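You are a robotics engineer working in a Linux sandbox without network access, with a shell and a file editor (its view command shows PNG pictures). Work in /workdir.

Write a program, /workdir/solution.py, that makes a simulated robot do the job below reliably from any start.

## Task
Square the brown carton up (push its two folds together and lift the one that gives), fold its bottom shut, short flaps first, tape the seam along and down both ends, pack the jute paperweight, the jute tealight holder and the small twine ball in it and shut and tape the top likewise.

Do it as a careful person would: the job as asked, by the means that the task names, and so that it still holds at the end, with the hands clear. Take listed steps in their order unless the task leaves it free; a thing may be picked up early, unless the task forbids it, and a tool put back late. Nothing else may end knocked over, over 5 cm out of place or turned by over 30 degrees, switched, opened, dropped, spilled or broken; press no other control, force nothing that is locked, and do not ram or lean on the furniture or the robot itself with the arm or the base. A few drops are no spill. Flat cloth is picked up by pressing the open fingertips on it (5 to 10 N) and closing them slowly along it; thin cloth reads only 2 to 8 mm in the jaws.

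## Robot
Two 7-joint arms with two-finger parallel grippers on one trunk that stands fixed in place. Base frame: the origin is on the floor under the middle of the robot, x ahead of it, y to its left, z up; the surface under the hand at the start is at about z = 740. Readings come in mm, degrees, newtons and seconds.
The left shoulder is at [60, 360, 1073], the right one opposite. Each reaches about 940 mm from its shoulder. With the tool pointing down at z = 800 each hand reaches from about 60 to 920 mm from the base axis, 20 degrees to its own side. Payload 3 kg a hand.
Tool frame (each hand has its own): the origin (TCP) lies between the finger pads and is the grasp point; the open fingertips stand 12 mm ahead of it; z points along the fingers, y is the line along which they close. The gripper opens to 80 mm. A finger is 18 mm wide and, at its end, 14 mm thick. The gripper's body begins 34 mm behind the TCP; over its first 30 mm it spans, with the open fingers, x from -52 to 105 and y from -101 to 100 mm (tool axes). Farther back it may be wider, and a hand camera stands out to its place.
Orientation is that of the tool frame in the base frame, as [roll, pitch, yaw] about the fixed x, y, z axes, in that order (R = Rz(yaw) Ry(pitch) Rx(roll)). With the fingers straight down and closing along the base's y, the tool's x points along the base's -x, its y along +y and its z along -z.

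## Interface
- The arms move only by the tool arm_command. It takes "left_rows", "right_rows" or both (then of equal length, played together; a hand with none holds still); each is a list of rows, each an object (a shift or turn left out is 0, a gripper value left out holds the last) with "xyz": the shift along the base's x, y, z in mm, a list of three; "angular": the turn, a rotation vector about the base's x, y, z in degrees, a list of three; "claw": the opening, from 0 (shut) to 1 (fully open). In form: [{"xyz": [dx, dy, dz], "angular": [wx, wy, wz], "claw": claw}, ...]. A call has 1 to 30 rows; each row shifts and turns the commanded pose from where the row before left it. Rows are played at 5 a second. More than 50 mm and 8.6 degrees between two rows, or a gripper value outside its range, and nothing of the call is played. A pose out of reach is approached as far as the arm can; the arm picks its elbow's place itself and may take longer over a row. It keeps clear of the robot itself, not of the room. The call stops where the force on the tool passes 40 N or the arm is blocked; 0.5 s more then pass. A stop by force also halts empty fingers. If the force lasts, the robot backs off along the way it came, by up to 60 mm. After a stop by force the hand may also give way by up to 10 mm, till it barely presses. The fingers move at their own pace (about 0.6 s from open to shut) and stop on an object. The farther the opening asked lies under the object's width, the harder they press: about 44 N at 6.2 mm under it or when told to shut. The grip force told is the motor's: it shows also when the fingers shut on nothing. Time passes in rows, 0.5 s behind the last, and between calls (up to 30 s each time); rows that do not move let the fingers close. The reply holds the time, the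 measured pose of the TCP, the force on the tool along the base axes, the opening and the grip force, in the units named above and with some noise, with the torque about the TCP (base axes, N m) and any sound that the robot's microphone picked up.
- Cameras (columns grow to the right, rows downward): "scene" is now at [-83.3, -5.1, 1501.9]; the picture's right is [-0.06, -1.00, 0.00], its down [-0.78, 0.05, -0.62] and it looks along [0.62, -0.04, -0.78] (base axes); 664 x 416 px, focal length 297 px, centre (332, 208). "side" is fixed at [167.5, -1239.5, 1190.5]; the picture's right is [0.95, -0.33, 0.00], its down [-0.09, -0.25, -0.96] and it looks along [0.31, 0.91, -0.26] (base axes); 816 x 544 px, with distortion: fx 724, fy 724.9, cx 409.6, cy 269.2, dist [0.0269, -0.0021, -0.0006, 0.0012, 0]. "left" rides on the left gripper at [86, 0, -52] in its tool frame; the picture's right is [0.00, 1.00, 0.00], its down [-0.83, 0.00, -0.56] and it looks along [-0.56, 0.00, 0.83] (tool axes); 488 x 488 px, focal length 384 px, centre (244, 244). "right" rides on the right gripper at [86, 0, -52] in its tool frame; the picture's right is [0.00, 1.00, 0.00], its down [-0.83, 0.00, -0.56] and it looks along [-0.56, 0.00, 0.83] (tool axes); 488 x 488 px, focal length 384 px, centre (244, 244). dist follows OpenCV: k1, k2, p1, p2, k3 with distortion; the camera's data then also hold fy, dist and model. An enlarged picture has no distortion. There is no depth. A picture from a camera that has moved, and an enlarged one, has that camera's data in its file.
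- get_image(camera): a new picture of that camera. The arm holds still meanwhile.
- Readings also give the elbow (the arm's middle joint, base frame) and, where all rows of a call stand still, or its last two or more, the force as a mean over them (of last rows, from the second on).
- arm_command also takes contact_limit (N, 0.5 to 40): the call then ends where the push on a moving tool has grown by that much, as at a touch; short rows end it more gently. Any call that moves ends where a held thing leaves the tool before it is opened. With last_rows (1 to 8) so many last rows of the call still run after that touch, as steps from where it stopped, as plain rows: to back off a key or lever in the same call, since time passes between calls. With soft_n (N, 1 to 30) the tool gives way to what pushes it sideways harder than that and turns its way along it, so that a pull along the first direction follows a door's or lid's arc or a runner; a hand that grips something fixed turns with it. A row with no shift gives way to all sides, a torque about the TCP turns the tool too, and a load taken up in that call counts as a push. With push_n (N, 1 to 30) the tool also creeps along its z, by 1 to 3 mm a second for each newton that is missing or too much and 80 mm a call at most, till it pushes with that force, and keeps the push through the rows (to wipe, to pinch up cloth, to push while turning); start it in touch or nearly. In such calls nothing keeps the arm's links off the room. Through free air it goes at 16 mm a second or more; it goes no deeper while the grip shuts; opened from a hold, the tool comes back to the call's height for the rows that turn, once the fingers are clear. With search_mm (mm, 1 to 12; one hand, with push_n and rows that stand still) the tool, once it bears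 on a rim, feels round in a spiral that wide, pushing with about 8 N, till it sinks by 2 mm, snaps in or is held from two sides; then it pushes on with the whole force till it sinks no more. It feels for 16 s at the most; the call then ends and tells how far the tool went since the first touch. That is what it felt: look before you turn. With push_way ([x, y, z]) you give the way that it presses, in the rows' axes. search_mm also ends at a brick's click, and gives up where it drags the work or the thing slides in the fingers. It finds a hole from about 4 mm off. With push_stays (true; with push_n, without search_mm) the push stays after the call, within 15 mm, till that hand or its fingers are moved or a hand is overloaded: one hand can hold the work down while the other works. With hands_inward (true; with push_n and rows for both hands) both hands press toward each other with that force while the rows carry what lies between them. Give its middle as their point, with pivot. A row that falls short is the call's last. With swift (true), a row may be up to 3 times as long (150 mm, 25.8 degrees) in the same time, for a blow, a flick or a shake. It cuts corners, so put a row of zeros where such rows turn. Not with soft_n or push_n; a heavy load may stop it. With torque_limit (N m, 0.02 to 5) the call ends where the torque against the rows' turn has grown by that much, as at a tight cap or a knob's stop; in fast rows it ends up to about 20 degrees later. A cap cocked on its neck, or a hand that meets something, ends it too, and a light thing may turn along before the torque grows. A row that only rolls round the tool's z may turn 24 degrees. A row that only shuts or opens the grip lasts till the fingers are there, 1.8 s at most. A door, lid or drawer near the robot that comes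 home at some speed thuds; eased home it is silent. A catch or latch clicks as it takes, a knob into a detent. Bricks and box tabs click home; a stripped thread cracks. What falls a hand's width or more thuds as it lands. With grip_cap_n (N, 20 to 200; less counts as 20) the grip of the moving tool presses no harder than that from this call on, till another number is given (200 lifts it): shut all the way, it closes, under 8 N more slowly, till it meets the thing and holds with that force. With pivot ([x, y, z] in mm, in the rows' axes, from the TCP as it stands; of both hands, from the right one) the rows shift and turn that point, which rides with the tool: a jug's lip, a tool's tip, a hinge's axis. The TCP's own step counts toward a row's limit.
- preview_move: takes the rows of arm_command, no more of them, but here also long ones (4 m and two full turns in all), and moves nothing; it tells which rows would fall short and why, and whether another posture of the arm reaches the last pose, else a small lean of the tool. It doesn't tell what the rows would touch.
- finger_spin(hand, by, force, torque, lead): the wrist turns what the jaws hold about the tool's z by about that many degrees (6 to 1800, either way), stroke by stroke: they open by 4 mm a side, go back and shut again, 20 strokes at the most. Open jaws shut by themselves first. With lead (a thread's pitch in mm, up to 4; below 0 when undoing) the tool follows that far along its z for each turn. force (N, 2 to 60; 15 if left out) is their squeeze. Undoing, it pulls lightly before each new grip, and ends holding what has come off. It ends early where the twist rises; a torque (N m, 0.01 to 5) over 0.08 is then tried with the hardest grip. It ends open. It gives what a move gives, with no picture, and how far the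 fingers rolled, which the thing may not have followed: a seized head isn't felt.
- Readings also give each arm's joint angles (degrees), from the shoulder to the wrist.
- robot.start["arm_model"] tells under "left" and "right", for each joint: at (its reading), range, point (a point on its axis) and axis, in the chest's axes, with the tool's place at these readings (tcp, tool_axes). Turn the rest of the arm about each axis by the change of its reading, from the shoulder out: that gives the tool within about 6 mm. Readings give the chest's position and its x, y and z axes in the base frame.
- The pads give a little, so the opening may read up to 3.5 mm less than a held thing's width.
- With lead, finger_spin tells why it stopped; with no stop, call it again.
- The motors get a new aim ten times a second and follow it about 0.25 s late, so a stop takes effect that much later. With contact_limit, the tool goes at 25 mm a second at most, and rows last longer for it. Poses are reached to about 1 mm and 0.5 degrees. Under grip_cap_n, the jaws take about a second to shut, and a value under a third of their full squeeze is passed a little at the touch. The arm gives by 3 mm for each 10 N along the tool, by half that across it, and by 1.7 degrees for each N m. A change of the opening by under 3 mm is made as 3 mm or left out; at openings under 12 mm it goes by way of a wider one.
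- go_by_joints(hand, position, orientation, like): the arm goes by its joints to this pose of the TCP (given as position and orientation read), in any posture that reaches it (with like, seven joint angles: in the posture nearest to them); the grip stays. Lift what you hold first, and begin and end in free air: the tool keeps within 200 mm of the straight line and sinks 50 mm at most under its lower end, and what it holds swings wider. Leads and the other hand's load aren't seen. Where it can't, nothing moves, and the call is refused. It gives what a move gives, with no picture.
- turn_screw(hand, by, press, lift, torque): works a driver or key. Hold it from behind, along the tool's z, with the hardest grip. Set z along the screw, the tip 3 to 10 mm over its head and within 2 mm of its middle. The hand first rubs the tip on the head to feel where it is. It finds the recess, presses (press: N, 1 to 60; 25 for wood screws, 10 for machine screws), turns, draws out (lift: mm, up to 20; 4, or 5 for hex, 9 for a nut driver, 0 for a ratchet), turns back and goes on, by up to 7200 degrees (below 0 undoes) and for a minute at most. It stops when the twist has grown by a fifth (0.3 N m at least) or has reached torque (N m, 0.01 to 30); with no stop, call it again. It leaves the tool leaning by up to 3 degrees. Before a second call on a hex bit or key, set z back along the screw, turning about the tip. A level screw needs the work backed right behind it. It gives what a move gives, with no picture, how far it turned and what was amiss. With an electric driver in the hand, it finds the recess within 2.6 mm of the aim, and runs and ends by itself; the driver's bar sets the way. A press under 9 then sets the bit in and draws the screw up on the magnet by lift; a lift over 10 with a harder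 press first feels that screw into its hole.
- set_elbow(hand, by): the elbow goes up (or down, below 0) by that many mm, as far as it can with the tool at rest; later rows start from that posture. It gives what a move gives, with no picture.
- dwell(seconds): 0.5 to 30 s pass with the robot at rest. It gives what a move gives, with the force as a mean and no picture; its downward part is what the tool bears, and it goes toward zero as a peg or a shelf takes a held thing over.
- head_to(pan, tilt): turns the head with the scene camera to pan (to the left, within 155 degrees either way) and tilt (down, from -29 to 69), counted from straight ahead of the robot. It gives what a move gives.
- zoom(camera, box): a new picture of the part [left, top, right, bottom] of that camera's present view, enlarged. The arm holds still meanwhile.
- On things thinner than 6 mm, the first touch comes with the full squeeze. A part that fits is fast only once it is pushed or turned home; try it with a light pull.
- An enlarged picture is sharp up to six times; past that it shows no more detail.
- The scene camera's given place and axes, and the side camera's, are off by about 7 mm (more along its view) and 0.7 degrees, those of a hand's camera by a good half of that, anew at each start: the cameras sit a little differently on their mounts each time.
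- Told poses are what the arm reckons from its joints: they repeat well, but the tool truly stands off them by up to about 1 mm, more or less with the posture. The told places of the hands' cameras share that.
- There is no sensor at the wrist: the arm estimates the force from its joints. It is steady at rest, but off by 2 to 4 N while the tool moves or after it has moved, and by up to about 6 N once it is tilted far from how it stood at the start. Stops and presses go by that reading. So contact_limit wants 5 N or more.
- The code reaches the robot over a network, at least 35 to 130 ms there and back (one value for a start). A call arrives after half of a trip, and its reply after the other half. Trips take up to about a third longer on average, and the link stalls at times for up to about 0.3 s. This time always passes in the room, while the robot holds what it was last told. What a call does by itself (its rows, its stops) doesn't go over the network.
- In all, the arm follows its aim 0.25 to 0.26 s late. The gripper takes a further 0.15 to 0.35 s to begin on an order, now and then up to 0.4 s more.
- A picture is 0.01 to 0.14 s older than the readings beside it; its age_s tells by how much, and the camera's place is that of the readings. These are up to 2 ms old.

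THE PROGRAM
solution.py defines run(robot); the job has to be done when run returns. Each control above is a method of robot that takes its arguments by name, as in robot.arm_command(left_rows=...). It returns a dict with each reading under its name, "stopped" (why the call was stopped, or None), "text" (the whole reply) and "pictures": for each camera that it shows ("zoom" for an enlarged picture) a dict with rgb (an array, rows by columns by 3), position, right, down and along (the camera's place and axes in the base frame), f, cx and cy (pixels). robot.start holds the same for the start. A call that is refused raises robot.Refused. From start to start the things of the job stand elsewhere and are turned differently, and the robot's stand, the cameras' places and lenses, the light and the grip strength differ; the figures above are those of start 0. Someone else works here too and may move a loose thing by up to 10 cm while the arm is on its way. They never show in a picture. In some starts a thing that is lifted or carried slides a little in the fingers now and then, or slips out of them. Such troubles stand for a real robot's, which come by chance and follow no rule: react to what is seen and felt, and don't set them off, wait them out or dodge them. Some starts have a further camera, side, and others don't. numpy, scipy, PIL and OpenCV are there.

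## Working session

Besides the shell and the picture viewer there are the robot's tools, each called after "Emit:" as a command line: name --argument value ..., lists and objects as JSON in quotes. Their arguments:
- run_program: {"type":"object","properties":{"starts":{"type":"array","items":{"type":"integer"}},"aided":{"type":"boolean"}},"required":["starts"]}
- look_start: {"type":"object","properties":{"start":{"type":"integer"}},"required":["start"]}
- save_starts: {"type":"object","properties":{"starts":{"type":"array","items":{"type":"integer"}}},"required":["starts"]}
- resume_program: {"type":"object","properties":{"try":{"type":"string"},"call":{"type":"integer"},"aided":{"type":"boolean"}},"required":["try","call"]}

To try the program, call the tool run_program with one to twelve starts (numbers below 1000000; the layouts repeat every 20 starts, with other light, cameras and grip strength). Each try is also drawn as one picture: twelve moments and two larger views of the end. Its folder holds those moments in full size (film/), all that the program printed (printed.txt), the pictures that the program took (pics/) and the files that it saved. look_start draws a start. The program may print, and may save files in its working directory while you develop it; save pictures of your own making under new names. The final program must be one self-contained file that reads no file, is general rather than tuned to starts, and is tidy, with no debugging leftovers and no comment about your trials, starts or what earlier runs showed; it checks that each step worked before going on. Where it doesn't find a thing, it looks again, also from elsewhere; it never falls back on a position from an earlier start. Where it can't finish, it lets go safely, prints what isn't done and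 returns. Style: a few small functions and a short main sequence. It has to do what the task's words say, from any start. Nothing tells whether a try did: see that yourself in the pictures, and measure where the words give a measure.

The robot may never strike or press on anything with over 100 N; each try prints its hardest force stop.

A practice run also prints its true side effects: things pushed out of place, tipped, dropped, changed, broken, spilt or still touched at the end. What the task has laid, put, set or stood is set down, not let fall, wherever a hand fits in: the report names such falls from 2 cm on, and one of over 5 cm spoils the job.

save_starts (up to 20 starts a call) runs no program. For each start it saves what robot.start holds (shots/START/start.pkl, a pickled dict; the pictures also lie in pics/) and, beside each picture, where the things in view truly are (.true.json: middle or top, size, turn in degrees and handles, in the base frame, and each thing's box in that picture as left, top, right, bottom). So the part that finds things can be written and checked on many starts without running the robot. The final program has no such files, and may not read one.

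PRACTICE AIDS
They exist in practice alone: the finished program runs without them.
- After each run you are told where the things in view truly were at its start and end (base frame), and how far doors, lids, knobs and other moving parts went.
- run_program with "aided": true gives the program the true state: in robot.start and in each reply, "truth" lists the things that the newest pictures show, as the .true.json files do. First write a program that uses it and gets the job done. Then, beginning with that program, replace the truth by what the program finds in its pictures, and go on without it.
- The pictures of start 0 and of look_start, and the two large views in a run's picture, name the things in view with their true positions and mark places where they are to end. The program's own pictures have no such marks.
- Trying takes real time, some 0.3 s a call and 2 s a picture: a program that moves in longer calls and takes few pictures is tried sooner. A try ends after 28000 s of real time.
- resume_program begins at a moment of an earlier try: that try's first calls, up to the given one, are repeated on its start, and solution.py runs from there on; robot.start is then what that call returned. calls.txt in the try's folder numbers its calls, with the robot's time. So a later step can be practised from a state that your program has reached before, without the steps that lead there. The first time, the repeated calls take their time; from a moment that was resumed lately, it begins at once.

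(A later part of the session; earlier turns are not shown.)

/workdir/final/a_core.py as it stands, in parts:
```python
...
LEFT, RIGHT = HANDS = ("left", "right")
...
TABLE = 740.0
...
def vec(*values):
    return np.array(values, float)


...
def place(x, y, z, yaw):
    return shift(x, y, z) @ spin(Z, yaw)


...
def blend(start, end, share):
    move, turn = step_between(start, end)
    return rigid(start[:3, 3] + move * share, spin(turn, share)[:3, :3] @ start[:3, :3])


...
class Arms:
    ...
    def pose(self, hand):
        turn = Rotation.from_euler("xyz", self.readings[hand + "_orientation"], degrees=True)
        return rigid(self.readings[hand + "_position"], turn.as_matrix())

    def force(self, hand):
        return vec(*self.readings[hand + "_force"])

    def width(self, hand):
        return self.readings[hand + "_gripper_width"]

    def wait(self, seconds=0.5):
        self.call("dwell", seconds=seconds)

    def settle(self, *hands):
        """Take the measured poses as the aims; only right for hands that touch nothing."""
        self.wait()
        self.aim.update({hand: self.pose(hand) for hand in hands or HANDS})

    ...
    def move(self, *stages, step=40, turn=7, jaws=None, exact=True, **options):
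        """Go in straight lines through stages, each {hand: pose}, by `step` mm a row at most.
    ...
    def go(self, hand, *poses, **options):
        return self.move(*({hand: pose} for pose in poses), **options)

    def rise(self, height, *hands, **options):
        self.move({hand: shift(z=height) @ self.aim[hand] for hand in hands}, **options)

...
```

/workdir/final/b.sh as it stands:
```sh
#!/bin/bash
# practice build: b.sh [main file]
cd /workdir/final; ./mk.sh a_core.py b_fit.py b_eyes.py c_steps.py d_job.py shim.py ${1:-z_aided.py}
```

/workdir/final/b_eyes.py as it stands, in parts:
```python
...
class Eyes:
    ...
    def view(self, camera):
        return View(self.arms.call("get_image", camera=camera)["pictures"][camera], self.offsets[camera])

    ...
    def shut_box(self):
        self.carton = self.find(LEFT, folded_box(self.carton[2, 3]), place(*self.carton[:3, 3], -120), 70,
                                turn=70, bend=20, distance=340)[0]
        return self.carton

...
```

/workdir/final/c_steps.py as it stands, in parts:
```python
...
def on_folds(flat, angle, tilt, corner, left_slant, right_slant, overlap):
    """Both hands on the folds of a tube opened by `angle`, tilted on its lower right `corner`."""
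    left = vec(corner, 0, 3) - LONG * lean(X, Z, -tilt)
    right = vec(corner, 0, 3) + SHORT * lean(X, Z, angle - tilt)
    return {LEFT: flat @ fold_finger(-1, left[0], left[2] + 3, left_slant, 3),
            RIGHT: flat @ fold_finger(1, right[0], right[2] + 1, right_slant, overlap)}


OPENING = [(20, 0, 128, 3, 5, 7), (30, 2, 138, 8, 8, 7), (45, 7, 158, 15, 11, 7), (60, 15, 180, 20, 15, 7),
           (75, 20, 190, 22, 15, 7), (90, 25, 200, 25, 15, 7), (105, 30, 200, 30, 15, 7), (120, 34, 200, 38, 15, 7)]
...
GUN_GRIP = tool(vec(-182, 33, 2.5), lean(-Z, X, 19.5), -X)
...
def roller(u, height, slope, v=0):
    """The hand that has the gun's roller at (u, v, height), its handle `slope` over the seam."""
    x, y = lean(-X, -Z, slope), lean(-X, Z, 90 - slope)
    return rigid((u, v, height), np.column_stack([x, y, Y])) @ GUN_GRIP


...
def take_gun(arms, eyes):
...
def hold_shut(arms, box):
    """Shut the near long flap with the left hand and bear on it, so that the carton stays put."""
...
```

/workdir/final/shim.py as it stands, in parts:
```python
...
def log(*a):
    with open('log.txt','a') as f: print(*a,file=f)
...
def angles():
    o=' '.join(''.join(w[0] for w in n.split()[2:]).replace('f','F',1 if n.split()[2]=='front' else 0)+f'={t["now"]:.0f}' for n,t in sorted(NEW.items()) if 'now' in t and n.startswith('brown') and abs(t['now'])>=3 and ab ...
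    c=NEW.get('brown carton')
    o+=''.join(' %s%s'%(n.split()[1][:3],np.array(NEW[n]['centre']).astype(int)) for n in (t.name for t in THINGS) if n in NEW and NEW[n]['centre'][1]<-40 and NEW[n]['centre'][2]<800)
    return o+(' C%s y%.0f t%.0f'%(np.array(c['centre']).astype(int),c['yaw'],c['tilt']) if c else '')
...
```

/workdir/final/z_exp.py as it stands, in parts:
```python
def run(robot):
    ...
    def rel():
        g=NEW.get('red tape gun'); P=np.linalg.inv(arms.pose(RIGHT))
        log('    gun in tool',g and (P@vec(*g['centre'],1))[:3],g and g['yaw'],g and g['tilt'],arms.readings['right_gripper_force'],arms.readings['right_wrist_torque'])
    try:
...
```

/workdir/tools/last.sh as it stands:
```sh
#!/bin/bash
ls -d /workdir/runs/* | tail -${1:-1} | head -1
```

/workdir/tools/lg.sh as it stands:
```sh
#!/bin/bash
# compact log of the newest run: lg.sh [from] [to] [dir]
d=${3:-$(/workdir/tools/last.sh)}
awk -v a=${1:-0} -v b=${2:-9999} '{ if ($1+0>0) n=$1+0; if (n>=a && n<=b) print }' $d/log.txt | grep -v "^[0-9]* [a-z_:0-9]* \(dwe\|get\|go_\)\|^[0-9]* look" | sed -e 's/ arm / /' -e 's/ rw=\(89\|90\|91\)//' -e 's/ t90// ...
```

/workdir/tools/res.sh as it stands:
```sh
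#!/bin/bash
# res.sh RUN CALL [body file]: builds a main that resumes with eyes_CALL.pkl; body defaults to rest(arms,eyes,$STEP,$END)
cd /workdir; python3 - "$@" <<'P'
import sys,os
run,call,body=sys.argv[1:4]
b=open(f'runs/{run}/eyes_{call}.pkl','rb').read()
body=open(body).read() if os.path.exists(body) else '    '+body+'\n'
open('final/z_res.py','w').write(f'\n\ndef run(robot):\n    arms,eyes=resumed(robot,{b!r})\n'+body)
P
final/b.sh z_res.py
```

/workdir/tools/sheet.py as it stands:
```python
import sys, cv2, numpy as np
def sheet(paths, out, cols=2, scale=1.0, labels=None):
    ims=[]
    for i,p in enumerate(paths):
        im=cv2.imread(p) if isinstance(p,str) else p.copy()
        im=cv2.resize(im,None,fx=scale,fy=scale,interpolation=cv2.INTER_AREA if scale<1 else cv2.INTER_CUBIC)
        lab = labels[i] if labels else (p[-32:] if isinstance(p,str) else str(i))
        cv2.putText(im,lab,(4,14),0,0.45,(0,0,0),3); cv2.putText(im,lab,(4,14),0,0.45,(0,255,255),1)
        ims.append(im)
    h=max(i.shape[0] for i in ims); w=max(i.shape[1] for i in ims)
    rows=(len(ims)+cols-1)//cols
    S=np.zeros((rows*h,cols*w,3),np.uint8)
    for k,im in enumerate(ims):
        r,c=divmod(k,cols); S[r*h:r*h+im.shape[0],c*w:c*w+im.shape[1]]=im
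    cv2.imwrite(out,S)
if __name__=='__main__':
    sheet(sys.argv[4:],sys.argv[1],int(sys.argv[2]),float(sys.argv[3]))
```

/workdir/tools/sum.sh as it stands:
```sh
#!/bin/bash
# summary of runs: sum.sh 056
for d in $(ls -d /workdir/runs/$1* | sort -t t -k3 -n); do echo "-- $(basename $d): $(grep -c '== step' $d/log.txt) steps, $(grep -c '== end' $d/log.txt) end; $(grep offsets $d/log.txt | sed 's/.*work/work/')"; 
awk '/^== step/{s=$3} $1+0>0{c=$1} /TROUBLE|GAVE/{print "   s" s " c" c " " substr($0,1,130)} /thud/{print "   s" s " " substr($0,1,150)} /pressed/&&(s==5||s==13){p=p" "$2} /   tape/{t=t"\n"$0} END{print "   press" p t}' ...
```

Emit:
run_program --starts '[4,5]' --aided true

```text
start 4: the program ran to its end; ended at 938 s after 454 calls; force stops 0; side effects: none; picture: runs/057_start4/film.png
truly, at the start (base frame, mm): brown carton middle [570.0, -190.0, 742.0], turned -90.0 degrees; jute paperweight middle [720.0, 152.0, 765.0], turned 34.0 degrees; brown carton inside top [525.0, -190.0, 828.0], turned -90.0 degrees; jute tealight holder middle [776.0, 69.0, 769.0], turned 34.0 degrees; small twine ball middle [664.0, 235.0, 770.0], turned 34.0 degrees; brown carton back bottom flap middle [476.0, -360.0, 752.0], turned to 0.0 degrees (shut 90.0, open 0.0); brown carton back wall middle [570.0, -360.0, 752.0], turned to 178.0 degrees (shut 90.0, open 0.0); brown carton front bottom flap middle [476.0, -190.0, 742.0], turned to 0.0 degrees (shut 90.0, open 0.0); project board middle [720.0, 152.0, 744.0], turned 34.0 degrees; brown carton left bottom flap middle [480.0, -155.0, 749.0], turned to 0.0 degrees (shut 90.0, open 0.0); brown carton left wall middle [570.0, -155.0, 749.0], turned to 2.0 degrees (shut 90.0, open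 0.0); brown carton back top flap middle [664.0, -360.0, 752.0], turned to 0.0 degrees (shut 90.0, open 0.0); brown carton front top flap middle [664.0, -190.0, 742.0], turned to 0.0 degrees (shut 90.0, open 0.0); brown carton left top flap middle [660.0, -155.0, 749.0], turned to 0.0 degrees (shut 90.0, open 0.0); red tape gun middle [600.0, -579.0, 769.0], turned 0.0 degrees; carton leaflet middle [865.0, -245.0, 873.0], turned -90.0 degrees
truly, at the end (base frame, mm): brown carton middle [543.0, -217.0, 792.0], turned -90.0 degrees; jute paperweight middle [476.0, -125.0, 764.0], turned 0.0 degrees; brown carton inside top [456.0, -217.0, 748.0], turned -90.0 degrees; jute tealight holder middle [480.0, -293.0, 767.0], turned 4.0 degrees; brown carton right top flap middle [455.0, -296.0, 839.0], turned to 90.0 degrees (shut 90.0, open 0.0); brown carton right wall middle [456.0, -340.0, 792.0], turned to 89.6 degrees (shut 90.0, open 0.0); red tape gun middle [599.0, -580.0, 769.0], turned -1.0 degrees
truly, parts that move: brown carton back bottom flap turns from 90 (shut) to 0 (open) degrees: 0 at the start, -1.2 to 90.3 on the way, 90 at the end; brown carton back wall turns from 90 (shut) to 0 (open) degrees: 178 at the start, 51.3 to 178 on the way, 90.4 at the end; brown carton front bottom flap turns from 90 (shut) to 0 (open) degrees: 0 at the start, -2 to 90.3 on the way, 90 at the end; brown carton left bottom flap turns from 90 (shut) to 0 (open) degrees: 0 at the start, -4 to 124.3 on the way, 89.7 at the end; brown carton left wall turns from 90 (shut) to 0 (open) degrees: 2 at the start, 2 to 128.7 on the way, 89.6 at the end; brown carton back top flap turns from 90 (shut) to 0 (open) degrees: 0 at the start, -1.5 to 90.3 on the way, 90.3 at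 the end; brown carton front top flap turns from 90 (shut) to 0 (open) degrees: 0 at the start, 0 to 90.3 on the way, 90.2 at the end; brown carton left top flap turns from 90 (shut) to 0 (open) degrees: 0 at the start, -1.3 to 123.3 on the way, 90 at the end
Trouble: the arm was stopped (stopped in row 10 (left hand): the held thing left the tool; the commanded pose is now the measured one).

start 5: the program ran to its end; ended at 388 s after 211 calls; force stops 2, the hardest at 50 N; side effects: none; picture: runs/057_start5/film.png
truly, at the start (base frame, mm): brown carton middle [637.0, -209.0, 742.0], turned -89.0 degrees; jute paperweight middle [703.0, 113.0, 765.0], turned -158.0 degrees; brown carton inside top [592.0, -210.0, 828.0], turned -89.0 degrees; jute tealight holder middle [666.0, 206.0, 769.0], turned -158.0 degrees; small twine ball middle [741.0, 21.0, 770.0], turned -158.0 degrees; project board middle [703.0, 113.0, 744.0], turned -158.0 degrees; brown carton back bottom flap middle [546.0, -381.0, 752.0], turned to 0.0 degrees (shut 90.0, open 0.0); brown carton back wall middle [640.0, -379.0, 752.0], turned to 178.0 degrees (shut 90.0, open 0.0); brown carton front bottom flap middle [543.0, -211.0, 742.0], turned to 0.0 degrees (shut 90.0, open 0.0); brown carton left bottom flap middle [546.0, -176.0, 749.0], turned to 0.0 degrees (shut 90.0, open 0.0); brown carton right bottom flap middle [550.0, -416.0, 745.0], turned to -0.0 degrees (shut 90.0, open 0.0); brown carton left wall middle [636.0, -174.0, 749.0], turned to 2.0 degrees (shut 90.0, open 0.0); brown carton back top flap middle [733.0, -377.0, 752.0], turned to 0.0 degrees (shut 90.0, open 0.0); brown carton front top flap middle [730.0, -208.0, 742.0], turned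 to 0.0 degrees (shut 90.0, open 0.0); brown carton left top flap middle [726.0, -173.0, 749.0], turned to 0.0 degrees (shut 90.0, open 0.0)
truly, at the end (base frame, mm): brown carton middle [567.0, -237.0, 742.0], turned -90.0 degrees; jute paperweight middle [703.0, 113.0, 765.0], turned -158.0 degrees; brown carton inside top [522.0, -237.0, 828.0], turned -90.0 degrees; jute tealight holder middle [666.0, 206.0, 769.0], turned -158.0 degrees; small twine ball middle [741.0, 21.0, 770.0], turned -158.0 degrees; brown carton right bottom flap middle [477.0, -373.0, 827.0], turned to -0.2 degrees (shut 90.0, open 0.0); brown carton back bottom flap middle [473.0, -264.0, 913.0], turned to 0.1 degrees (shut 90.0, open 0.0); brown carton right wall middle [567.0, -372.0, 827.0], turned to 80.9 degrees (shut 90.0, open 0.0); brown carton back wall middle [567.0, -264.0, 913.0], turned to 99.1 degrees (shut 90.0, open 0.0)
truly, parts that move: brown carton back bottom flap turns from 90 (shut) to 0 (open) degrees: 0 at the start, 0 to 0.1 on the way, 0.1 at the end; brown carton back wall turns from 90 (shut) to 0 (open) degrees: 178 at the start, 50.6 to 178 on the way, 99.1 at the end; brown carton front bottom flap turns from 90 (shut) to 0 (open) degrees: 0 at the start, -0.2 to 0 on the way, -0.2 at the end; brown carton left bottom flap turns from 90 (shut) to 0 (open) degrees: 0 at the start, 0 to 0.2 on the way, 0.2 at the end; brown carton right bottom flap turns from 90 (shut) to 0 (open) degrees: -0 at the start, -0.2 to -0 on the way, -0.2 at the end; brown carton left wall turns from 90 (shut) to 0 (open) degrees: 2 at the start, 2 to 129.4 on the way, 80.9 at the end; brown carton back top flap turns from 90 (shut) to 0 (open) degrees: 0 at the start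, 0 to 0.1 on the way, 0.1 at the end; brown carton front top flap turns from 90 (shut) to 0 (open) degrees: 0 at the start, 0 to 0.1 on the way, 0.1 at the end
Trouble: the arm was stopped (stopped in row 10 (right hand): the force on the tool passed its limit at 40 N (the readings are from after the stop); the commanded pose is now the measured one).
Trouble: the arm was stopped (stopped in row 6 (right hand): the force on the tool passed its limit at 50 N (the readings are from after the stop) (hand on the other arm); the commanded pose is now the measured one).
Trouble: the left hand fell short.
Trouble: the left hand fell short.
Trouble: the left hand fell short.
GAVE UP 2
```

```bash
cd /workdir && tools/sum.sh 057
```

```text
-- 057_start4: 14 steps, 1 end; work [ 455.7 -203.4] flat [ 475.7 -272.1]
   s11 315 pack:887 arm L[610 102 1014] F[0 -1 1] w18.1 | rw=88 pap[478 -126 764] tea[477 -293 767] C[542 -218 792] y-91 t90 HEARD thud STOP stopped in row 1
   s11 c315 TROUBLE the arm was stopped (stopped in row 10 (left hand): the held thing left the tool; the commanded pose is now the measured o
   press 7.9 13.1 10.3 12.5 5.4 12.2 9.9 13.4
   tape left [78 77 77 78 77 76 13 60 71]
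   tape right [72 71 70 68 67 68 45 42 43]
   tape left [79 78 79 78 78 78 79 74 69]
   tape right [72 71 71 70 68 66 57 52 60]
-- 057_start5: 3 steps, 0 end; work [ 581.7 -161.5] flat [ 564.7 -291.7]
   s1 c80 TROUBLE the arm was stopped (stopped in row 10 (right hand): the force on the tool passed its limit at 40 N (the readings are from
   s1 c97 TROUBLE the arm was stopped (stopped in row 6 (right hand): the force on the tool passed its limit at 50 N (the readings are from 
   s2 c167 TROUBLE the left hand fell short
   s2 c184 TROUBLE the left hand fell short
   s2 c201 TROUBLE the left hand fell short
   s2 c211 GAVE UP 2
   press
```

```bash
cd /workdir && tools/lg.sh 57 170 runs/057_start5 | grep -v let_go | cut -c1-170; tools/lg.sh 175 215 runs/057_start4 | cut -c1-130; ls runs/057_start4/pics/*.png | cut -d/ -f4 | tr '\n' ' '
```

```text
57 slide_clear:536 R[636 -315 770] F[0 1 0] w60.1 | C[637 -209 742] y-89 t0
58 slide_clear:536 R[636 -315 767] F[-1 1 -2] w60.1 
59 slide_clear:536 R[636 -316 766] F[-3 2 4] w60.3 | C[637 -210 742] y-89 t0
60 slide_clear:536 R[636 -316 765] F[-3 2 6] w60.5 
   pressed 10.2
61 slide_clear:538 L[567 -116 761] F[4 1 4] w59.6 R[566 -316 766] F[4 1 5] w59.4 | C[574 -210 742] y-91 t0
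62 slide_clear:539 L[565 -115 817] F[1 2 0] w60.1 R[564 -316 821] F[-2 0 -1] w60.1 
63 slide_clear:540 L[564 -116 1081] F[3 -1 -1] w60.1 
65 slide_clear:541 R[564 -316 1063] F[-1 1 -1] w60.1 
   fit flat carton 0.68 [ 571. -207.  739.  -90.    2.] err [-2.4  2.7 -0.9  0.1  0. ]
69 crack_open:555 L[571 -72 993] F[0 0 -1] w64.0 R[568 -514 993] F[-2 2 1] w64.0 
70 crack_open:556 L[571 -71 823] F[1 -1 1] w64.0 R[568 -513 823] F[-1 3 0] w64.0 
72 crack_open:558 L[572 -72 754] F[3 0 1] w64.0 R[568 -513 754] F[-1 1 0] w64.0 
73 squeeze:552 L[574 -79 754] F[0 12 0] w64.0 R[568 -505 757] F[0 -10 -1] w64.0 | C[575 -207 742] y-91 t0
74 squeeze:552 L[575 -79 753] F[0 20 2] w64.0 R[568 -505 761] F[0 -17 -1] w64.0 | C[575 -207 744] y-91 t1
75 squeeze:552 L[575 -79 753] F[0 22 4] w64.0 R[568 -505 764] F[-1 -22 0] w64.0 | C[575 -207 742] y-91 t0
76 squeeze:552 L[577 -79 753] F[1 29 6] w64.0 R[568 -505 768] F[-1 -25 1] w63.8 
77 squeeze:552 L[577 -79 753] F[1 31 6] w64.0 R[568 -505 771] F[-2 -28 1] w63.8 
78 squeeze:552 L[578 -79 753] F[1 31 5] w64.0 R[568 -504 774] F[0 -29 1] w63.8 
79 squeeze:552 L[575 -83 753] F[2 19 3] w64.0 R[568 -500 804] F[-1 -17 3] w64.0 | C[575 -212 742] y-91 t0
80 square_up:584 L[570 -108 770] F[0 3 -2] w64.0 R[570 -506 842] F[-1 -2 1] w64.0 | C[574 -239 755] y-90 t3 STOP stopped in row 10 (right hand): the force on the tool pas
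TROUBLE the was stopped (stopped in row 10 (right hand): the force on the tool passed its limit at 40 N (the readings are from after the stop); the commanded pose is now 
   fit opened carton 0.60 [ 574. -227.  742.  -91.    3.] err [-1.3  1.9  2.2  0.2 -0.3]
   fit flat carton 0.68 [ 573. -227.  743.  -90.    2.] err [-1.2  1.9  2.8  0.1  0. ]
97 slide_clear:531 L[522 -202 1108] F[2 2 0] w60.1 R[554 -326 1056] F[1 -1 -3] w60.1 | C[575 -229 742] y-91 t0 STOP stopped in row 6 (right hand): the force on the tool p
TROUBLE the was stopped (stopped in row 6 (right hand): the force on the tool passed its limit at 50 N (the readings are from after the stop) (hand on the other arm); the
   fit opened carton 0.55 [ 574. -226.  742.  -91.    3.] err [-1.5  2.8  2.1  0.2  0. ]
   fit flat carton 0.59 [ 572. -226.  744.  -91.    2.] err [-1.9  3.1  3.7 -0.   0. ]
114 slide_clear:531 L[572 -136 1012] F[0 -1 -1] w60.1 R[571 -336 1012] F[-2 1 1] w60.1 
115 slide_clear:532 L[573 -136 813] F[1 -1 0] w60.1 R[571 -336 813] F[0 2 2] w60.1 
116 slide_clear:533 L[573 -136 772] F[1 3 0] w60.1 R[571 -336 772] F[-1 1 -1] w60.1 
118 slide_clear:536 L[573 -136 770] F[0 2 -1] w60.1 
119 slide_clear:536 L[573 -136 768] F[0 1 -2] w60.1 
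120 slide_clear:536 L[573 -136 764] F[1 0 -3] w60.1 
121 slide_clear:536 L[573 -135 762] F[0 0 -1] w60.1 
122 slide_clear:536 L[573 -136 761] F[0 2 3] w60.1 
123 slide_clear:536 L[573 -136 761] F[0 3 4] w60.1 
   pressed 14.6
124 slide_clear:536 R[571 -336 770] F[0 0 0] w60.1 
125 slide_clear:536 R[571 -337 766] F[-1 1 1] w60.1 
126 slide_clear:536 R[571 -337 766] F[-2 2 4] w59.6 
127 slide_clear:536 R[571 -337 766] F[-4 2 7] w59.6 
   pressed 10.0
128 slide_clear:538 L[565 -118 761] F[2 -1 5] w59.8 R[566 -319 766] F[0 -2 5] w59.8 | C[569 -212 742] y-90 t0
129 slide_clear:539 L[564 -116 817] F[0 -1 -2] w60.1 R[565 -318 823] F[-1 1 -1] w60.1 
130 slide_clear:540 L[565 -116 1081] F[1 1 0] w60.1 
132 slide_clear:541 R[565 -318 1063] F[-1 1 -1] w60.1 
   fit flat carton 0.68 [ 566. -209.  739.  -90.    2.] err [-1.6  2.5 -0.8  0.1  0. ]
136 crack_open:555 L[566 -74 994] F[1 1 0] w64.0 R[568 -515 994] F[-2 1 0] w64.0 
137 crack_open:556 L[566 -74 824] F[1 -1 0] w64.0 R[568 -516 824] F[-2 1 -2] w64.0 
139 crack_open:558 L[566 -72 753] F[0 1 -1] w64.0 R[567 -514 753] F[-2 1 0] w64.0 
140 squeeze:552 L[568 -80 753] F[2 12 4] w64.0 R[566 -506 757] F[0 -11 -1] w64.0 | C[568 -208 742] y-90 t0
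141 squeeze:552 L[568 -80 753] F[1 18 5] w64.0 R[566 -506 760] F[-2 -18 0] w64.0 
142 squeeze:552 L[569 -80 753] F[1 23 6] w64.0 R[566 -506 763] F[-1 -22 0] w64.0 
143 squeeze:552 L[570 -80 753] F[0 27 7] w64.0 R[566 -506 767] F[-1 -23 0] w64.2 
144 squeeze:552 L[570 -80 753] F[0 30 7] w64.0 R[566 -505 770] F[-2 -30 2] w63.8 
145 squeeze:552 L[571 -80 753] F[0 32 8] w64.0 R[566 -505 773] F[-1 -31 2] w64.2 
146 squeeze:552 L[569 -84 753] F[1 22 5] w64.0 R[566 -501 804] F[-2 -17 4] w64.0 | C[568 -212 742] y-90 t0
147 square_up:584 L[563 -199 875] F[0 4 -2] w64.0 R[567 -443 910] F[-1 -3 -1] w64.0 | C[567 -315 807] y-89 t33
148 square_up:584 L[564 -204 884] F[-1 4 -3] w64.0 R[568 -424 913] F[-1 -2 -1] w64.0 | C[567 -319 812] y-90 t36
150 square_up:586 L[564 -165 754] F[2 2 5] w64.0 R[568 -474 891] F[-2 3 0] w64.0 | C[567 -334 742] y-90 t0
151 square_up:587 L[562 -135 792] F[1 1 -1] w64.0 
152 square_up:588 L[563 -135 1080] F[-1 0 -2] w64.0 | C[567 -333 742] y-90 t0
154 square_up:589 R[568 -348 898] F[0 0 0] w64.0 | C[567 -237 742] y-90 t0
155 square_up:590 R[568 -378 939] F[-1 0 0] w64.0 
156 square_up:591 R[567 -378 1077] F[0 2 0] w64.0 
   fit opened carton 0.64 [ 565. -234.  743.  -90.   81.] err [-1.6  3.3  3.3  0.1  0.6]
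== step 2 at call 160
   fit opened carton 0.65 [ 565. -234.  743.  -90.   81.] err [-1.8  3.5  3.3  0.2  0.5]
164 stand_up:603 L[511 -153 1187] F[1 1 1] w40.0 
166 stand_up:604 L[391 -129 1054] F[1 -1 -2] w40.0 
167 stand_up:605 L[391 -131 908] F[2 0 -2] w40.0 
TROUBLE the left hand fell short
175 take_gun:734 R[560 -598 924] F[0 0 2] w44.0 | bbf=51 rw=88 C[362 -202 872] y-89 t88
176 take_gun:735 R[560 -597 854] F[0 1 2] w44.0 
177 take_gun:736 R[560 -598 778] F[-1 0 2] w44.0 
178 take_gun:737 R[560 -597 774] F[0 0 2] w44.0 
179 take_gun:738 R[559 -597 774] F[-2 -1 2] w21.8 
181 lay_tape:765 R[560 -598 923] F[1 0 -3] w21.8 
182 roll:757 R[448 -40 1060] F[-1 -1 -4] w21.8 
184 roll:757 R[448 -48 1059] F[2 -1 -6] w21.8 
186 press:762 R[447 -52 1060] F[0 -1 -6] w21.8 | bbf=51 rw=88 C[362 -202 872] y-89 t89
187 press:762 R[447 -56 1060] F[-1 2 -6] w21.8 | bbf=51 rw=88 C[362 -203 872] y-89 t88
188 press:762 R[446 -58 1060] F[0 2 -6] w21.8 | bbf=51 rw=88 C[362 -203 872] y-89 t88 HEARD rip
189 press:762 R[447 -59 1059] F[0 1 -7] w21.8 | bbf=51 rw=88 C[362 -203 872] y-89 t88
   pressed 13.1
190 roll:757 R[447 -59 1107] F[0 2 -6] w21.8 | bbf=51 rw=88 C[362 -204 872] y-89 t88 HEARD rip
191 roll:757 R[460 -79 1186] F[0 -2 -5] w21.8 | bbf=51 rw=88 C[362 -202 872] y-89 t89 HEARD snap
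193 roll:757 R[448 -80 1130] F[0 -1 -2] w21.8 | bbf=85 rw=88 C[362 -202 872] y-89 t89
194 lay_tape:774 R[448 -80 1128] F[1 -2 -2] w21.8 | bbf=87 rw=88 C[362 -202 872] y-89 t89
195 lay_tape:774 R[448 -80 1124] F[0 -1 -2] w21.8 | rw=88 C[362 -202 872] y-89 t89
196 lay_tape:774 R[448 -80 1123] F[-1 -1 5] w21.8 | rw=88 C[362 -202 872] y-89 t89 HEARD rip
197 lay_tape:774 R[447 -80 1123] F[-1 -1 8] w21.8 | rw=88 C[362 -202 872] y-89 t89
   pressed 10.3
198 roll:757 R[454 -312 1124] F[-1 1 8] w21.8 | rw=88 C[362 -203 872] y-89 t89 HEARD rip, rip, rip, rip
199 roll:757 R[453 -320 1124] F[0 -1 8] w21.8 | rw=88 C[362 -203 872] y-89 t89
200 roll:757 R[457 -489 1042] F[-1 -2 -5] w22.2 
202 press:762 R[457 -486 1042] F[0 -2 -6] w21.8 
203 press:762 R[458 -482 1042] F[-1 -3 -4] w21.8 
204 press:762 R[457 -480 1043] F[0 -4 -5] w22.2 
205 press:762 R[458 -478 1042] F[-3 -7 -6] w22.2 | rw=88 C[362 -202 872] y-89 t89 HEARD rip
206 press:762 R[458 -478 1042] F[-3 -7 -5] w22.2 | rw=88 C[362 -202 872] y-89 t89
   pressed 12.5
207 roll:757 R[458 -478 994] F[-2 -6 -4] w22.2 | rw=88 C[362 -202 872] y-89 t89 HEARD rip
208 roll:757 R[457 -442 1026] F[0 -4 -6] w22.2 | rw=88 C[362 -202 872] y-89 t89
209 roll:757 R[456 -424 1038] F[-2 -5 -6] w22.2 | rw=88 C[362 -202 872] y-89 t89 HEARD snap
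210 roll:757 R[457 -480 1038] F[-1 -1 -5] w22.2 | rw=88 C[362 -203 872] y-89 t89
212 put_gun_back:792 R[457 -480 1208] F[0 -3 -5] w22.2 
213 put_gun_back:793 R[459 -514 1215] F[-1 0 -5] w22.2 
215 put_gun_back:794 R[459 -514 1215] F[-1 0 -5] w22.2 
000_left.png 000_right.png 000_scene.png 000_side.png 007_scene.png 009_scene.png 011_scene.png 015_left.png 018_left.png 022_left.png 029_left.png 035_right.png 038_right.png 042_right.png 048_right.png 052_right.png 055_right.png 082_right.png 116_left.png 119_left.png 147_right.png 160_left.png 196_left.png 209_right.png 266_left.png 269_left.png 274_right.png 280_left.png 295_left.png 299_left.png 319_left.png 322_left.png 325_left.png 351_left.png 354_left.png 357_left.png 375_left.png 378_left.png 382_scene.png 385_left.png 397_left.png 431_left.png 442_right.png 496_left.png 499_left.png 504_right.png 
```

```bash
cd /workdir && python3 tools/sheet.py view/a.png 3 0.85 runs/057_start4/pics/{269_left,274_right,499_left}.png; grep -h "HEARD" runs/04[0-9]_*/log.txt runs/05[2-6]_*/log.txt | grep -c snap; for r in 049_start1 054_start3 056_start5 057_start4; do echo $r; grep "HEARD" runs/$r/log.txt | awk '{printf "%s:%s ", $1, substr($0,index($0,"HEARD")+6)} END{print ""}'; done
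```

```text
10
049_start1
177:rip 183:rip 184:rip, rip, rip, rip 190:rip 194:rip 195:snap 355:rip 356:snap, rip, rip 360:rip 362:rip, rip, rip, rip 369:rip 373:rip, snap, rip 375:snap 
054_start3
193:rip 195:rip, rip, rip, rip 214:snap, rip, snap 403:rip 405:rip, rip, rip, rip, rip 406:rip 418:snap 422:thud 
056_start5
213:rip 214:rip, rip, rip, rip, rip 216:rip 223:rip 224:snap 
057_start4
188:rip 190:rip 191:snap 196:rip 198:rip, rip, rip, rip 205:rip 207:rip 209:snap 315:thud STOP stopped in row 10 (left hand): the held thing left the tool; the commanded pose is now the 407:rip 408:snap, rip, rip 414:rip 416:rip, rip, rip, rip 424:rip 425:rip, snap, rip 427:snap 
```

View /workdir/view/a.png

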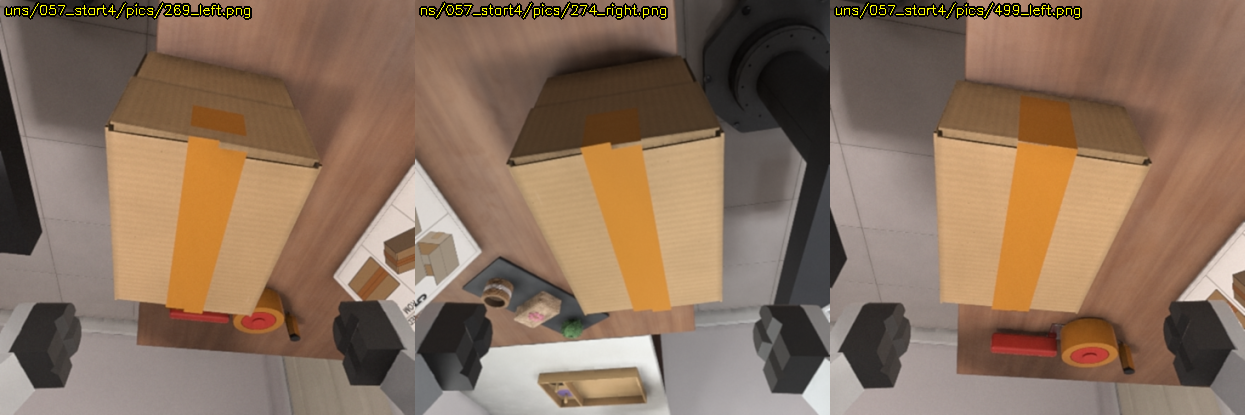

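```bash
cd /workdir
cat > /tmp/body.py <<'E'
    box = eyes.shut_box()
    hold_shut(arms, box)
    grip = take_gun(arms, eyes)
    def roll(*path, **options):
        arms.go(RIGHT, *(box @ roller(*stage) for stage in path), **options)
    arms.rise(150, RIGHT)
    roll((230, 120, 60), (60, 85, 80, 10), (-160, 80, 84, 10), (-165, 20, 84), (-150, -47, 84))
    arms.settle(RIGHT); f0 = arms.force(RIGHT)
    way = box[:3, 0]; pt = np.linalg.inv(GUN_GRIP)[:, 3]
    def rep(u):
        arms.wait()
        log("   EXP u", u, "lag %.1f" % (way @ ((arms.aim[RIGHT] - arms.pose(RIGHT)) @ pt)[:3]), "F %.1f" % (way @ (f0 - arms.force(RIGHT))), "T", (vec(*arms.readings["right_wrist_torque"]) * 100).round(), "w", arms.width(RIGHT), "g", arms.readings["right_gripper_force"], arms.heard, angles()); arms.heard = ""
    log("   EXP at", COUNT[0])
    for u in range(-139, -112, 2):
        roll((u, -47, 84), step=3); rep(u)
    roll((u, -4, 84), step=6); rep(u)
E
tools/res.sh 054_start3 159 /tmp/body.py
```

```text
(no output)
```

Emit:
resume_program --try "054_start3" --call 159 --aided true

```text
start 3: the program ran to its end; ended at 387 s after 54 calls; force stops 0; side effects: carton front bottom is still touched; tape gun is still touched; picture: runs/058_start3/film.png
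truly, at the start (base frame, mm): brown carton middle [470.0, -240.0, 742.0], turned -90.0 degrees; jute paperweight middle [505.0, 95.0, 765.0], turned -153.0 degrees; brown carton inside top [425.0, -240.0, 828.0], turned -90.0 degrees; jute tealight holder middle [459.0, 184.0, 769.0], turned -153.0 degrees; small twine ball middle [551.0, 6.0, 770.0], turned -153.0 degrees; brown carton back wall middle [470.0, -410.0, 752.0], turned to 178.0 degrees (shut 90.0, open 0.0); brown carton back bottom flap middle [376.0, -410.0, 752.0], turned to 0.0 degrees (shut 90.0, open 0.0); brown carton right wall middle [470.0, -445.0, 745.0], turned to 2.0 degrees (shut 90.0, open 0.0); brown carton right bottom flap middle [380.0, -445.0, 745.0], turned to -0.0 degrees (shut 90.0, open 0.0); brown carton back top flap middle [564.0, -410.0, 752.0], turned to 0.0 degrees (shut 90.0, open 0.0); project board middle [505.0, 95.0, 744.0], turned -153.0 degrees; brown carton front bottom flap middle [376.0, -240.0, 742.0], turned to 0.0 degrees (shut 90.0, open 0.0); brown carton right top flap middle [560.0, -445.0, 745.0], turned to -0.0 degrees (shut 90.0, open 0.0); brown carton left wall middle [470.0, -205.0, 749.0], turned to 2.0 degrees (shut 90.0, open 0.0); brown carton left bottom flap middle [380.0, -205.0, 749.0], turned to 0.0 degrees (shut 90.0, open 0.0); brown carton front top flap middle [564.0, -240.0, 742.0], turned to 0.0 degrees (shut 90.0, open 0.0)
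truly, at the end (base frame, mm): brown carton middle [300.0, -160.0, 876.0], turned -90.0 degrees; jute paperweight middle [505.0, 95.0, 765.0], turned -153.0 degrees; brown carton inside top [386.0, -160.0, 921.0], turned -90.0 degrees; jute tealight holder middle [459.0, 184.0, 769.0], turned -153.0 degrees; small twine ball middle [551.0, 6.0, 770.0], turned -153.0 degrees; brown carton front bottom flap middle [343.0, -160.0, 927.0], turned to 90.3 degrees (shut 90.0, open 0.0); red tape gun middle [389.0, -5.0, 1069.0], turned 88.0 degrees; brown carton left bottom flap middle [385.0, -85.0, 923.0], turned to 90.0 degrees (shut 90.0, open 0.0); brown carton left wall middle [387.0, -41.0, 876.0], turned to 87.7 degrees (shut 90.0, open 0.0); brown carton front top flap middle [301.0, -160.0, 783.0], turned to 1.4 degrees (shut 90.0, open 0.0); brown carton back bottom flap middle [439.0, -167.0, 954.0], turned to 51.2 degrees (shut 90.0, open 0.0); brown carton right bottom flap middle [388.0, -242.0, 923.0], turned to 90.0 degrees (shut 90.0, open 0.0); brown carton left top flap middle [387.0, -41.0, 787.0], turned to 0.0 degrees (shut 90.0, open 0.0); brown carton back wall middle [473.0, -167.0, 876.0], turned to 92.3 degrees (shut 90.0, open 0.0); brown carton right wall middle [386.0, -285.0, 876.0], turned to 87.7 degrees (shut 90.0, open 0.0); brown carton back top flap middle [473.0, -167.0, 783.0], turned to 0.7 degrees (shut 90.0, open 0.0)
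truly, parts that move: brown carton back wall turns from 90 (shut) to 0 (open) degrees: 178 at the start, 52 to 178 on the way, 92.3 at the end; brown carton back bottom flap turns from 90 (shut) to 0 (open) degrees: 0 at the start, -0.5 to 87.6 on the way, 51.2 at the end; brown carton right wall turns from 90 (shut) to 0 (open) degrees: 2 at the start, 2 to 128 on the way, 87.7 at the end; brown carton right bottom flap turns from 90 (shut) to 0 (open) degrees: -0 at the start, -0.1 to 128.3 on the way, 90 at the end; brown carton back top flap turns from 90 (shut) to 0 (open) degrees: 0 at the start, 0 to 1.7 on the way, 0.7 at the end; brown carton front bottom flap turns from 90 (shut) to 0 (open) degrees: 0 at the start, 0 to 90.3 on the way, 90.3 at the end; brown carton right top flap turns from 90 (shut) to 0 (open) degrees: -0 at the start, -0 to -0 on the way, -0 at the end; brown carton left wall turns from 90 (shut) to 0 (open) degrees: 2 at the start, 2 to 128 on the way, 87.7 at the end
```

```bash
cd /workdir && grep "EXP\|pressed" $(tools/last.sh)/log.txt | cut -c1-170
```

```text
   pressed 5.6
   EXP at 24
   EXP u -139 lag 0.3 F 1.3 T [-11.   8.  -4.] w 22.1 g 20.4  bbf=51 C[ 300 -159  876] y-90 t90
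   EXP u -137 lag 0.8 F 0.9 T [-10.  13. -14.] w 22.1 g 20.7  bbf=51 C[ 300 -159  876] y-90 t90
   EXP u -135 lag 0.1 F 1.6 T [-11.  36. -10.] w 22.1 g 21.5  bbf=51 C[ 300 -159  876] y-90 t90
   EXP u -133 lag 0.7 F 2.2 T [-8. 36. -9.] w 22.1 g 21.0  bbf=51 C[ 300 -159  876] y-90 t90
   EXP u -131 lag 2.3 F 3.7 T [ 28.  10. -21.] w 22.1 g 21.0  bbf=51 C[ 300 -159  876] y-90 t90
   EXP u -129 lag 3.5 F 5.1 T [ 43.  15. -11.] w 22.1 g 21.3  bbf=51 C[ 300 -159  876] y-90 t90
   EXP u -127 lag 4.3 F 4.8 T [ 57.  15. -23.] w 22.1 g 20.6  bbf=51 C[ 300 -159  876] y-90 t90
   EXP u -125 lag 4.6 F 5.0 T [ 66.  24. -25.] w 22.1 g 21.6  rip bbf=51 rw=88 C[ 300 -159  876] y-90 t90
   EXP u -123 lag 5.0 F 4.7 T [ 77.  28. -26.] w 22.4 g 21.3  bbf=51 rw=88 C[ 300 -159  876] y-90 t90
   EXP u -121 lag 5.6 F 4.0 T [ 77.  23. -37.] w 22.4 g 20.6  bbf=51 rw=88 C[ 300 -159  876] y-90 t90
   EXP u -119 lag 4.9 F 4.1 T [ 68.  26. -30.] w 22.7 g 21.0  bbf=51 rw=88 C[ 300 -160  876] y-90 t90
   EXP u -117 lag 5.4 F 4.4 T [ 77.  31. -34.] w 22.7 g 21.2  bbf=51 rw=88 C[ 300 -160  876] y-90 t90
   EXP u -115 lag 6.1 F 5.0 T [ 68.  24. -27.] w 23.0 g 20.9  bbf=51 rw=88 C[ 300 -160  876] y-90 t90
   EXP u -113 lag 5.7 F 6.1 T [ 71.  14. -19.] w 23.0 g 20.7  bbf=51 rw=88 C[ 300 -160  876] y-90 t90
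   EXP u -113 lag 4.8 F 3.8 T [ 67.   7. -38.] w 23.2 g 20.5  rip bbf=51 rw=88 C[ 300 -160  876] y-90 t90
```

```bash
cd /workdir
sed -n '163,168p' runs/057_start5/joints.txt | cut -c1-60; echo; grep -n "stand_up" runs/056_start5/log.txt | head -8 | cut -c1-110;  n=$(grep "stand_up" runs/056_start5/log.txt | head -1 | cut -d' ' -f1); sed -n "$n,$((n+6))p" runs/056_start5/joints.txt | cut -c1-60; tools/lg.sh 66 84 runs/056_start5 | cut -c1-140; tools/res.sh 057_start5 43 'eyes.view("scene"); log(NEW.keys()); log([(n,t["centre"],t.get("now")) for n,t in NEW.items() if "wall" in n])'
```

```text
163 [34.3, 31.2, 23.4, 58.6, -12.3, 96.3, -6.0] [-14.3, -33.
164 [34.3, 31.2, 23.4, 58.6, -12.3, 96.3, -6.0] [-14.3, -33.
166 [148.0, 55.5, -89.2, 131.4, -40.5, 25.0, 102.8] [-14.3, 
167 [138.5, 67.0, -73.3, 128.5, -40.2, 20.9, 118.8] [-14.3, 
168 [138.5, 67.0, -73.3, 128.5, -40.3, 20.9, 118.8] [-14.3, 
169 [138.5, 67.0, -73.3, 128.5, -40.3, 20.9, 118.8] [-14.3, 

120:98 stand_up:603 arm L[523 -184 1186] F[0 1 1] w40.0 | C[579 -293 742] y-89 t0
121:100 stand_up:604 arm L[404 -182 1055] F[1 -2 -4] w40.0 | C[579 -293 742] y-89 t0
122:101 stand_up:605 arm L[401 -185 854] F[1 -1 -2] w40.0 | C[579 -293 742] y-89 t0
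123:102 stand_up:606 arm L[449 -182 841] F[1 1 -2] w40.0 | C[579 -293 742] y-89 t0
124:103 stand_up:607 arm L[449 -182 841] F[0 0 -2] w3.3 | C[578 -291 742] y-89 t0
125:104 stand_up:611 arm L[598 -46 1019] F[2 1 -2] w3.3 | lbf=-3 C[502 -153 884] y-88 t89
126:105 stand_up:613 dwe L[598 -46 1019] F[2 1 -2] w3.3 R[350 -600 1080] F[-2 2 0] w64.0 | lbf=-3 C[502 -153 8
127:106 stand_up:614 arm L[600 -46 1017] F[0 0 -2] w3.3 | C[503 -154 883] y-88 t90
98 [44.9, 51.2, 19.4, 22.7, -16.3, 111.0, -7.8] [-14.1, -33.
100 [8.1, 45.4, 78.1, 117.4, -117.0, 103.3, 116.4] [-14.1, -
101 [12.7, 80.1, 70.0, 114.9, -147.7, 117.3, 118.7] [-14.1, 
102 [10.2, 80.0, 67.8, 111.3, -150.0, 111.2, 117.3] [-14.1, 
103 [10.3, 80.0, 67.7, 111.3, -150.0, 111.2, 117.3] [-14.1, 
104 [-8.0, 82.1, 102.0, 70.2, -73.2, 111.8, 61.2] [-14.1, -3
105 [-8.0, 82.2, 102.0, 70.2, -73.2, 111.8, 61.2] [-14.1, -3
   fit flat carton 0.68 [ 578. -206.  740.  -89.    2.] err [-2.7  3.1 -0.3  0.1  0. ]
67 crack_open:555 L[576 -71 993] F[0 -1 0] w64.0 R[584 -512 994] F[-2 1 -2] w64.0 | C[580 -209 742] y-89 t0
68 crack_open:556 L[575 -70 823] F[1 1 1] w64.0 R[584 -512 823] F[0 1 0] w64.0 
70 crack_open:558 L[575 -70 754] F[0 0 0] w64.0 R[584 -512 753] F[-1 2 0] w64.0 
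71 squeeze:552 L[577 -77 753] F[2 12 2] w64.0 R[584 -504 757] F[0 -10 -1] w64.0 | C[581 -205 742] y-89 t0
72 squeeze:552 L[577 -77 753] F[0 19 3] w64.0 R[584 -504 760] F[0 -17 -1] w64.0 | C[581 -205 743] y-89 t1
73 squeeze:552 L[579 -78 753] F[0 23 4] w64.0 R[584 -503 764] F[0 -19 1] w64.0 | C[581 -205 742] y-89 t0
74 squeeze:552 L[580 -77 753] F[0 28 5] w64.0 R[584 -503 768] F[0 -26 -1] w64.0 | C[581 -206 742] y-89 t0
75 squeeze:552 L[580 -77 753] F[0 32 6] w64.0 R[584 -503 771] F[-1 -28 -1] w64.0 
76 squeeze:552 L[580 -77 753] F[0 32 6] w64.0 R[584 -503 774] F[1 -27 1] w63.8 
77 squeeze:552 L[578 -82 753] F[0 21 3] w64.0 R[585 -499 804] F[-1 -17 4] w64.0 | C[581 -210 742] y-89 t0
78 square_up:584 L[576 -197 876] F[1 3 -2] w64.0 R[582 -439 911] F[0 -2 0] w64.0 | C[580 -314 807] y-89 t33
79 square_up:584 L[576 -202 884] F[0 2 0] w64.0 R[582 -420 914] F[-2 -2 0] w64.0 | C[581 -320 812] y-89 t36
81 square_up:586 L[575 -163 754] F[1 1 2] w64.0 R[583 -471 892] F[-1 2 0] w64.0 | C[580 -332 742] y-89 t0
82 square_up:587 L[574 -133 793] F[-1 0 -1] w64.0 
83 square_up:588 L[574 -132 1082] F[-1 2 -1] w64.0 
```

Emit:
resume_program --try "057_start5" --call 79 --aided true

```text
start 5: the program ran to its end; ended at 131 s after 2 calls; force stops 0; side effects: carton right is still touched; carton left is still touched; picture: runs/059_start5/film.png
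truly, at the start (base frame, mm): brown carton middle [637.0, -209.0, 742.0], turned -89.0 degrees; jute paperweight middle [703.0, 113.0, 765.0], turned -158.0 degrees; brown carton inside top [592.0, -210.0, 828.0], turned -89.0 degrees; jute tealight holder middle [666.0, 206.0, 769.0], turned -158.0 degrees; small twine ball middle [741.0, 21.0, 770.0], turned -158.0 degrees; project board middle [703.0, 113.0, 744.0], turned -158.0 degrees; brown carton back bottom flap middle [546.0, -381.0, 752.0], turned to 0.0 degrees (shut 90.0, open 0.0); brown carton back wall middle [640.0, -379.0, 752.0], turned to 178.0 degrees (shut 90.0, open 0.0); brown carton front bottom flap middle [543.0, -211.0, 742.0], turned to 0.0 degrees (shut 90.0, open 0.0); brown carton left bottom flap middle [546.0, -176.0, 749.0], turned to 0.0 degrees (shut 90.0, open 0.0); brown carton right bottom flap middle [550.0, -416.0, 745.0], turned to -0.0 degrees (shut 90.0, open 0.0); brown carton left wall middle [636.0, -174.0, 749.0], turned to 2.0 degrees (shut 90.0, open 0.0); brown carton back top flap middle [733.0, -377.0, 752.0], turned to 0.0 degrees (shut 90.0, open 0.0); brown carton front top flap middle [730.0, -208.0, 742.0], turned to 0.0 degrees (shut 90.0, open 0.0); brown carton left top flap middle [726.0, -173.0, 749.0], turned to 0.0 degrees (shut 90.0, open 0.0)
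truly, at the end (base frame, mm): brown carton middle [575.0, -212.0, 742.0], turned -91.0 degrees; jute paperweight middle [703.0, 113.0, 765.0], turned -158.0 degrees; brown carton inside top [530.0, -211.0, 828.0], turned -91.0 degrees; jute tealight holder middle [666.0, 206.0, 769.0], turned -158.0 degrees; small twine ball middle [741.0, 21.0, 770.0], turned -158.0 degrees; brown carton left wall middle [575.0, -170.0, 776.0], turned to 20.8 degrees (shut 90.0, open 0.0); brown carton left bottom flap middle [485.0, -169.0, 776.0], turned to 0.0 degrees (shut 90.0, open 0.0); brown carton left top flap middle [665.0, -172.0, 776.0], turned to 0.0 degrees (shut 90.0, open 0.0); brown carton right bottom flap middle [482.0, -411.0, 772.0], turned to -0.0 degrees (shut 90.0, open 0.0); brown carton back wall middle [573.0, -371.0, 806.0], turned to 159.2 degrees (shut 90.0, open 0.0); brown carton back bottom flap middle [479.0, -369.0, 806.0], turned to 0.0 degrees (shut 90.0, open 0.0); brown carton front bottom flap middle [481.0, -211.0, 742.0], turned to 0.0 degrees (shut 90.0, open 0.0); brown carton front top flap middle [668.0, -213.0, 742.0], turned to 0.0 degrees (shut 90.0, open 0.0); brown carton back top flap middle [666.0, -372.0, 806.0], turned to 0.0 degrees (shut 90.0, open 0.0); project board middle [703.0, 113.0, 744.0], turned -158.0 degrees; red tape gun middle [764.0, -624.0, 769.0], turned -1.0 degrees
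truly, parts that move: brown carton back bottom flap turns from 90 (shut) to 0 (open) degrees: 0 at the start, 0 to 0 on the way, 0 at the end; brown carton back wall turns from 90 (shut) to 0 (open) degrees: 178 at the start, 159.2 to 178 on the way, 159.2 at the end; brown carton front bottom flap turns from 90 (shut) to 0 (open) degrees: 0 at the start, 0 to 0 on the way, 0 at the end; brown carton left bottom flap turns from 90 (shut) to 0 (open) degrees: 0 at the start, 0 to 0 on the way, 0 at the end; brown carton right bottom flap turns from 90 (shut) to 0 (open) degrees: -0 at the start, -0 to -0 on the way, -0 at the end; brown carton left wall turns from 90 (shut) to 0 (open) degrees: 2 at the start, 2 to 20.8 on the way, 20.8 at the end; brown carton back top flap turns from 90 (shut) to 0 (open) degrees: 0 at the start, 0 to 0 on the way, 0 at the end; brown carton front top flap turns from 90 (shut) to 0 (open) degrees: 0 at the start, 0 to 0 on the way, 0 at the end
```

```bash
cd /workdir && grep "^68|" runs/057_start5/fits.txt | cut -d'|' -f5; cat > /tmp/body.py <<E
    s = $(grep "^68|" runs/057_start5/fits.txt | cut -d'|' -f5)
    flat = place(s[0], s[1], TABLE, s[3])
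    for st in OPENING[:4]:
        T = on_folds(flat, *st); A = dict(arms.aim)
        for k in (0.34, 0.67, 1):
            arms.move({h: blend(A[h], T[h], k) for h in HANDS}, step=8, turn=4)
            eyes.view("scene")
E
tools/res.sh 057_start5 43 /tmp/body.py
```

```text
[571.3062376051707, -207.28132173549983, 739.0814048363909, -90.49277901470693, 2.0]
```

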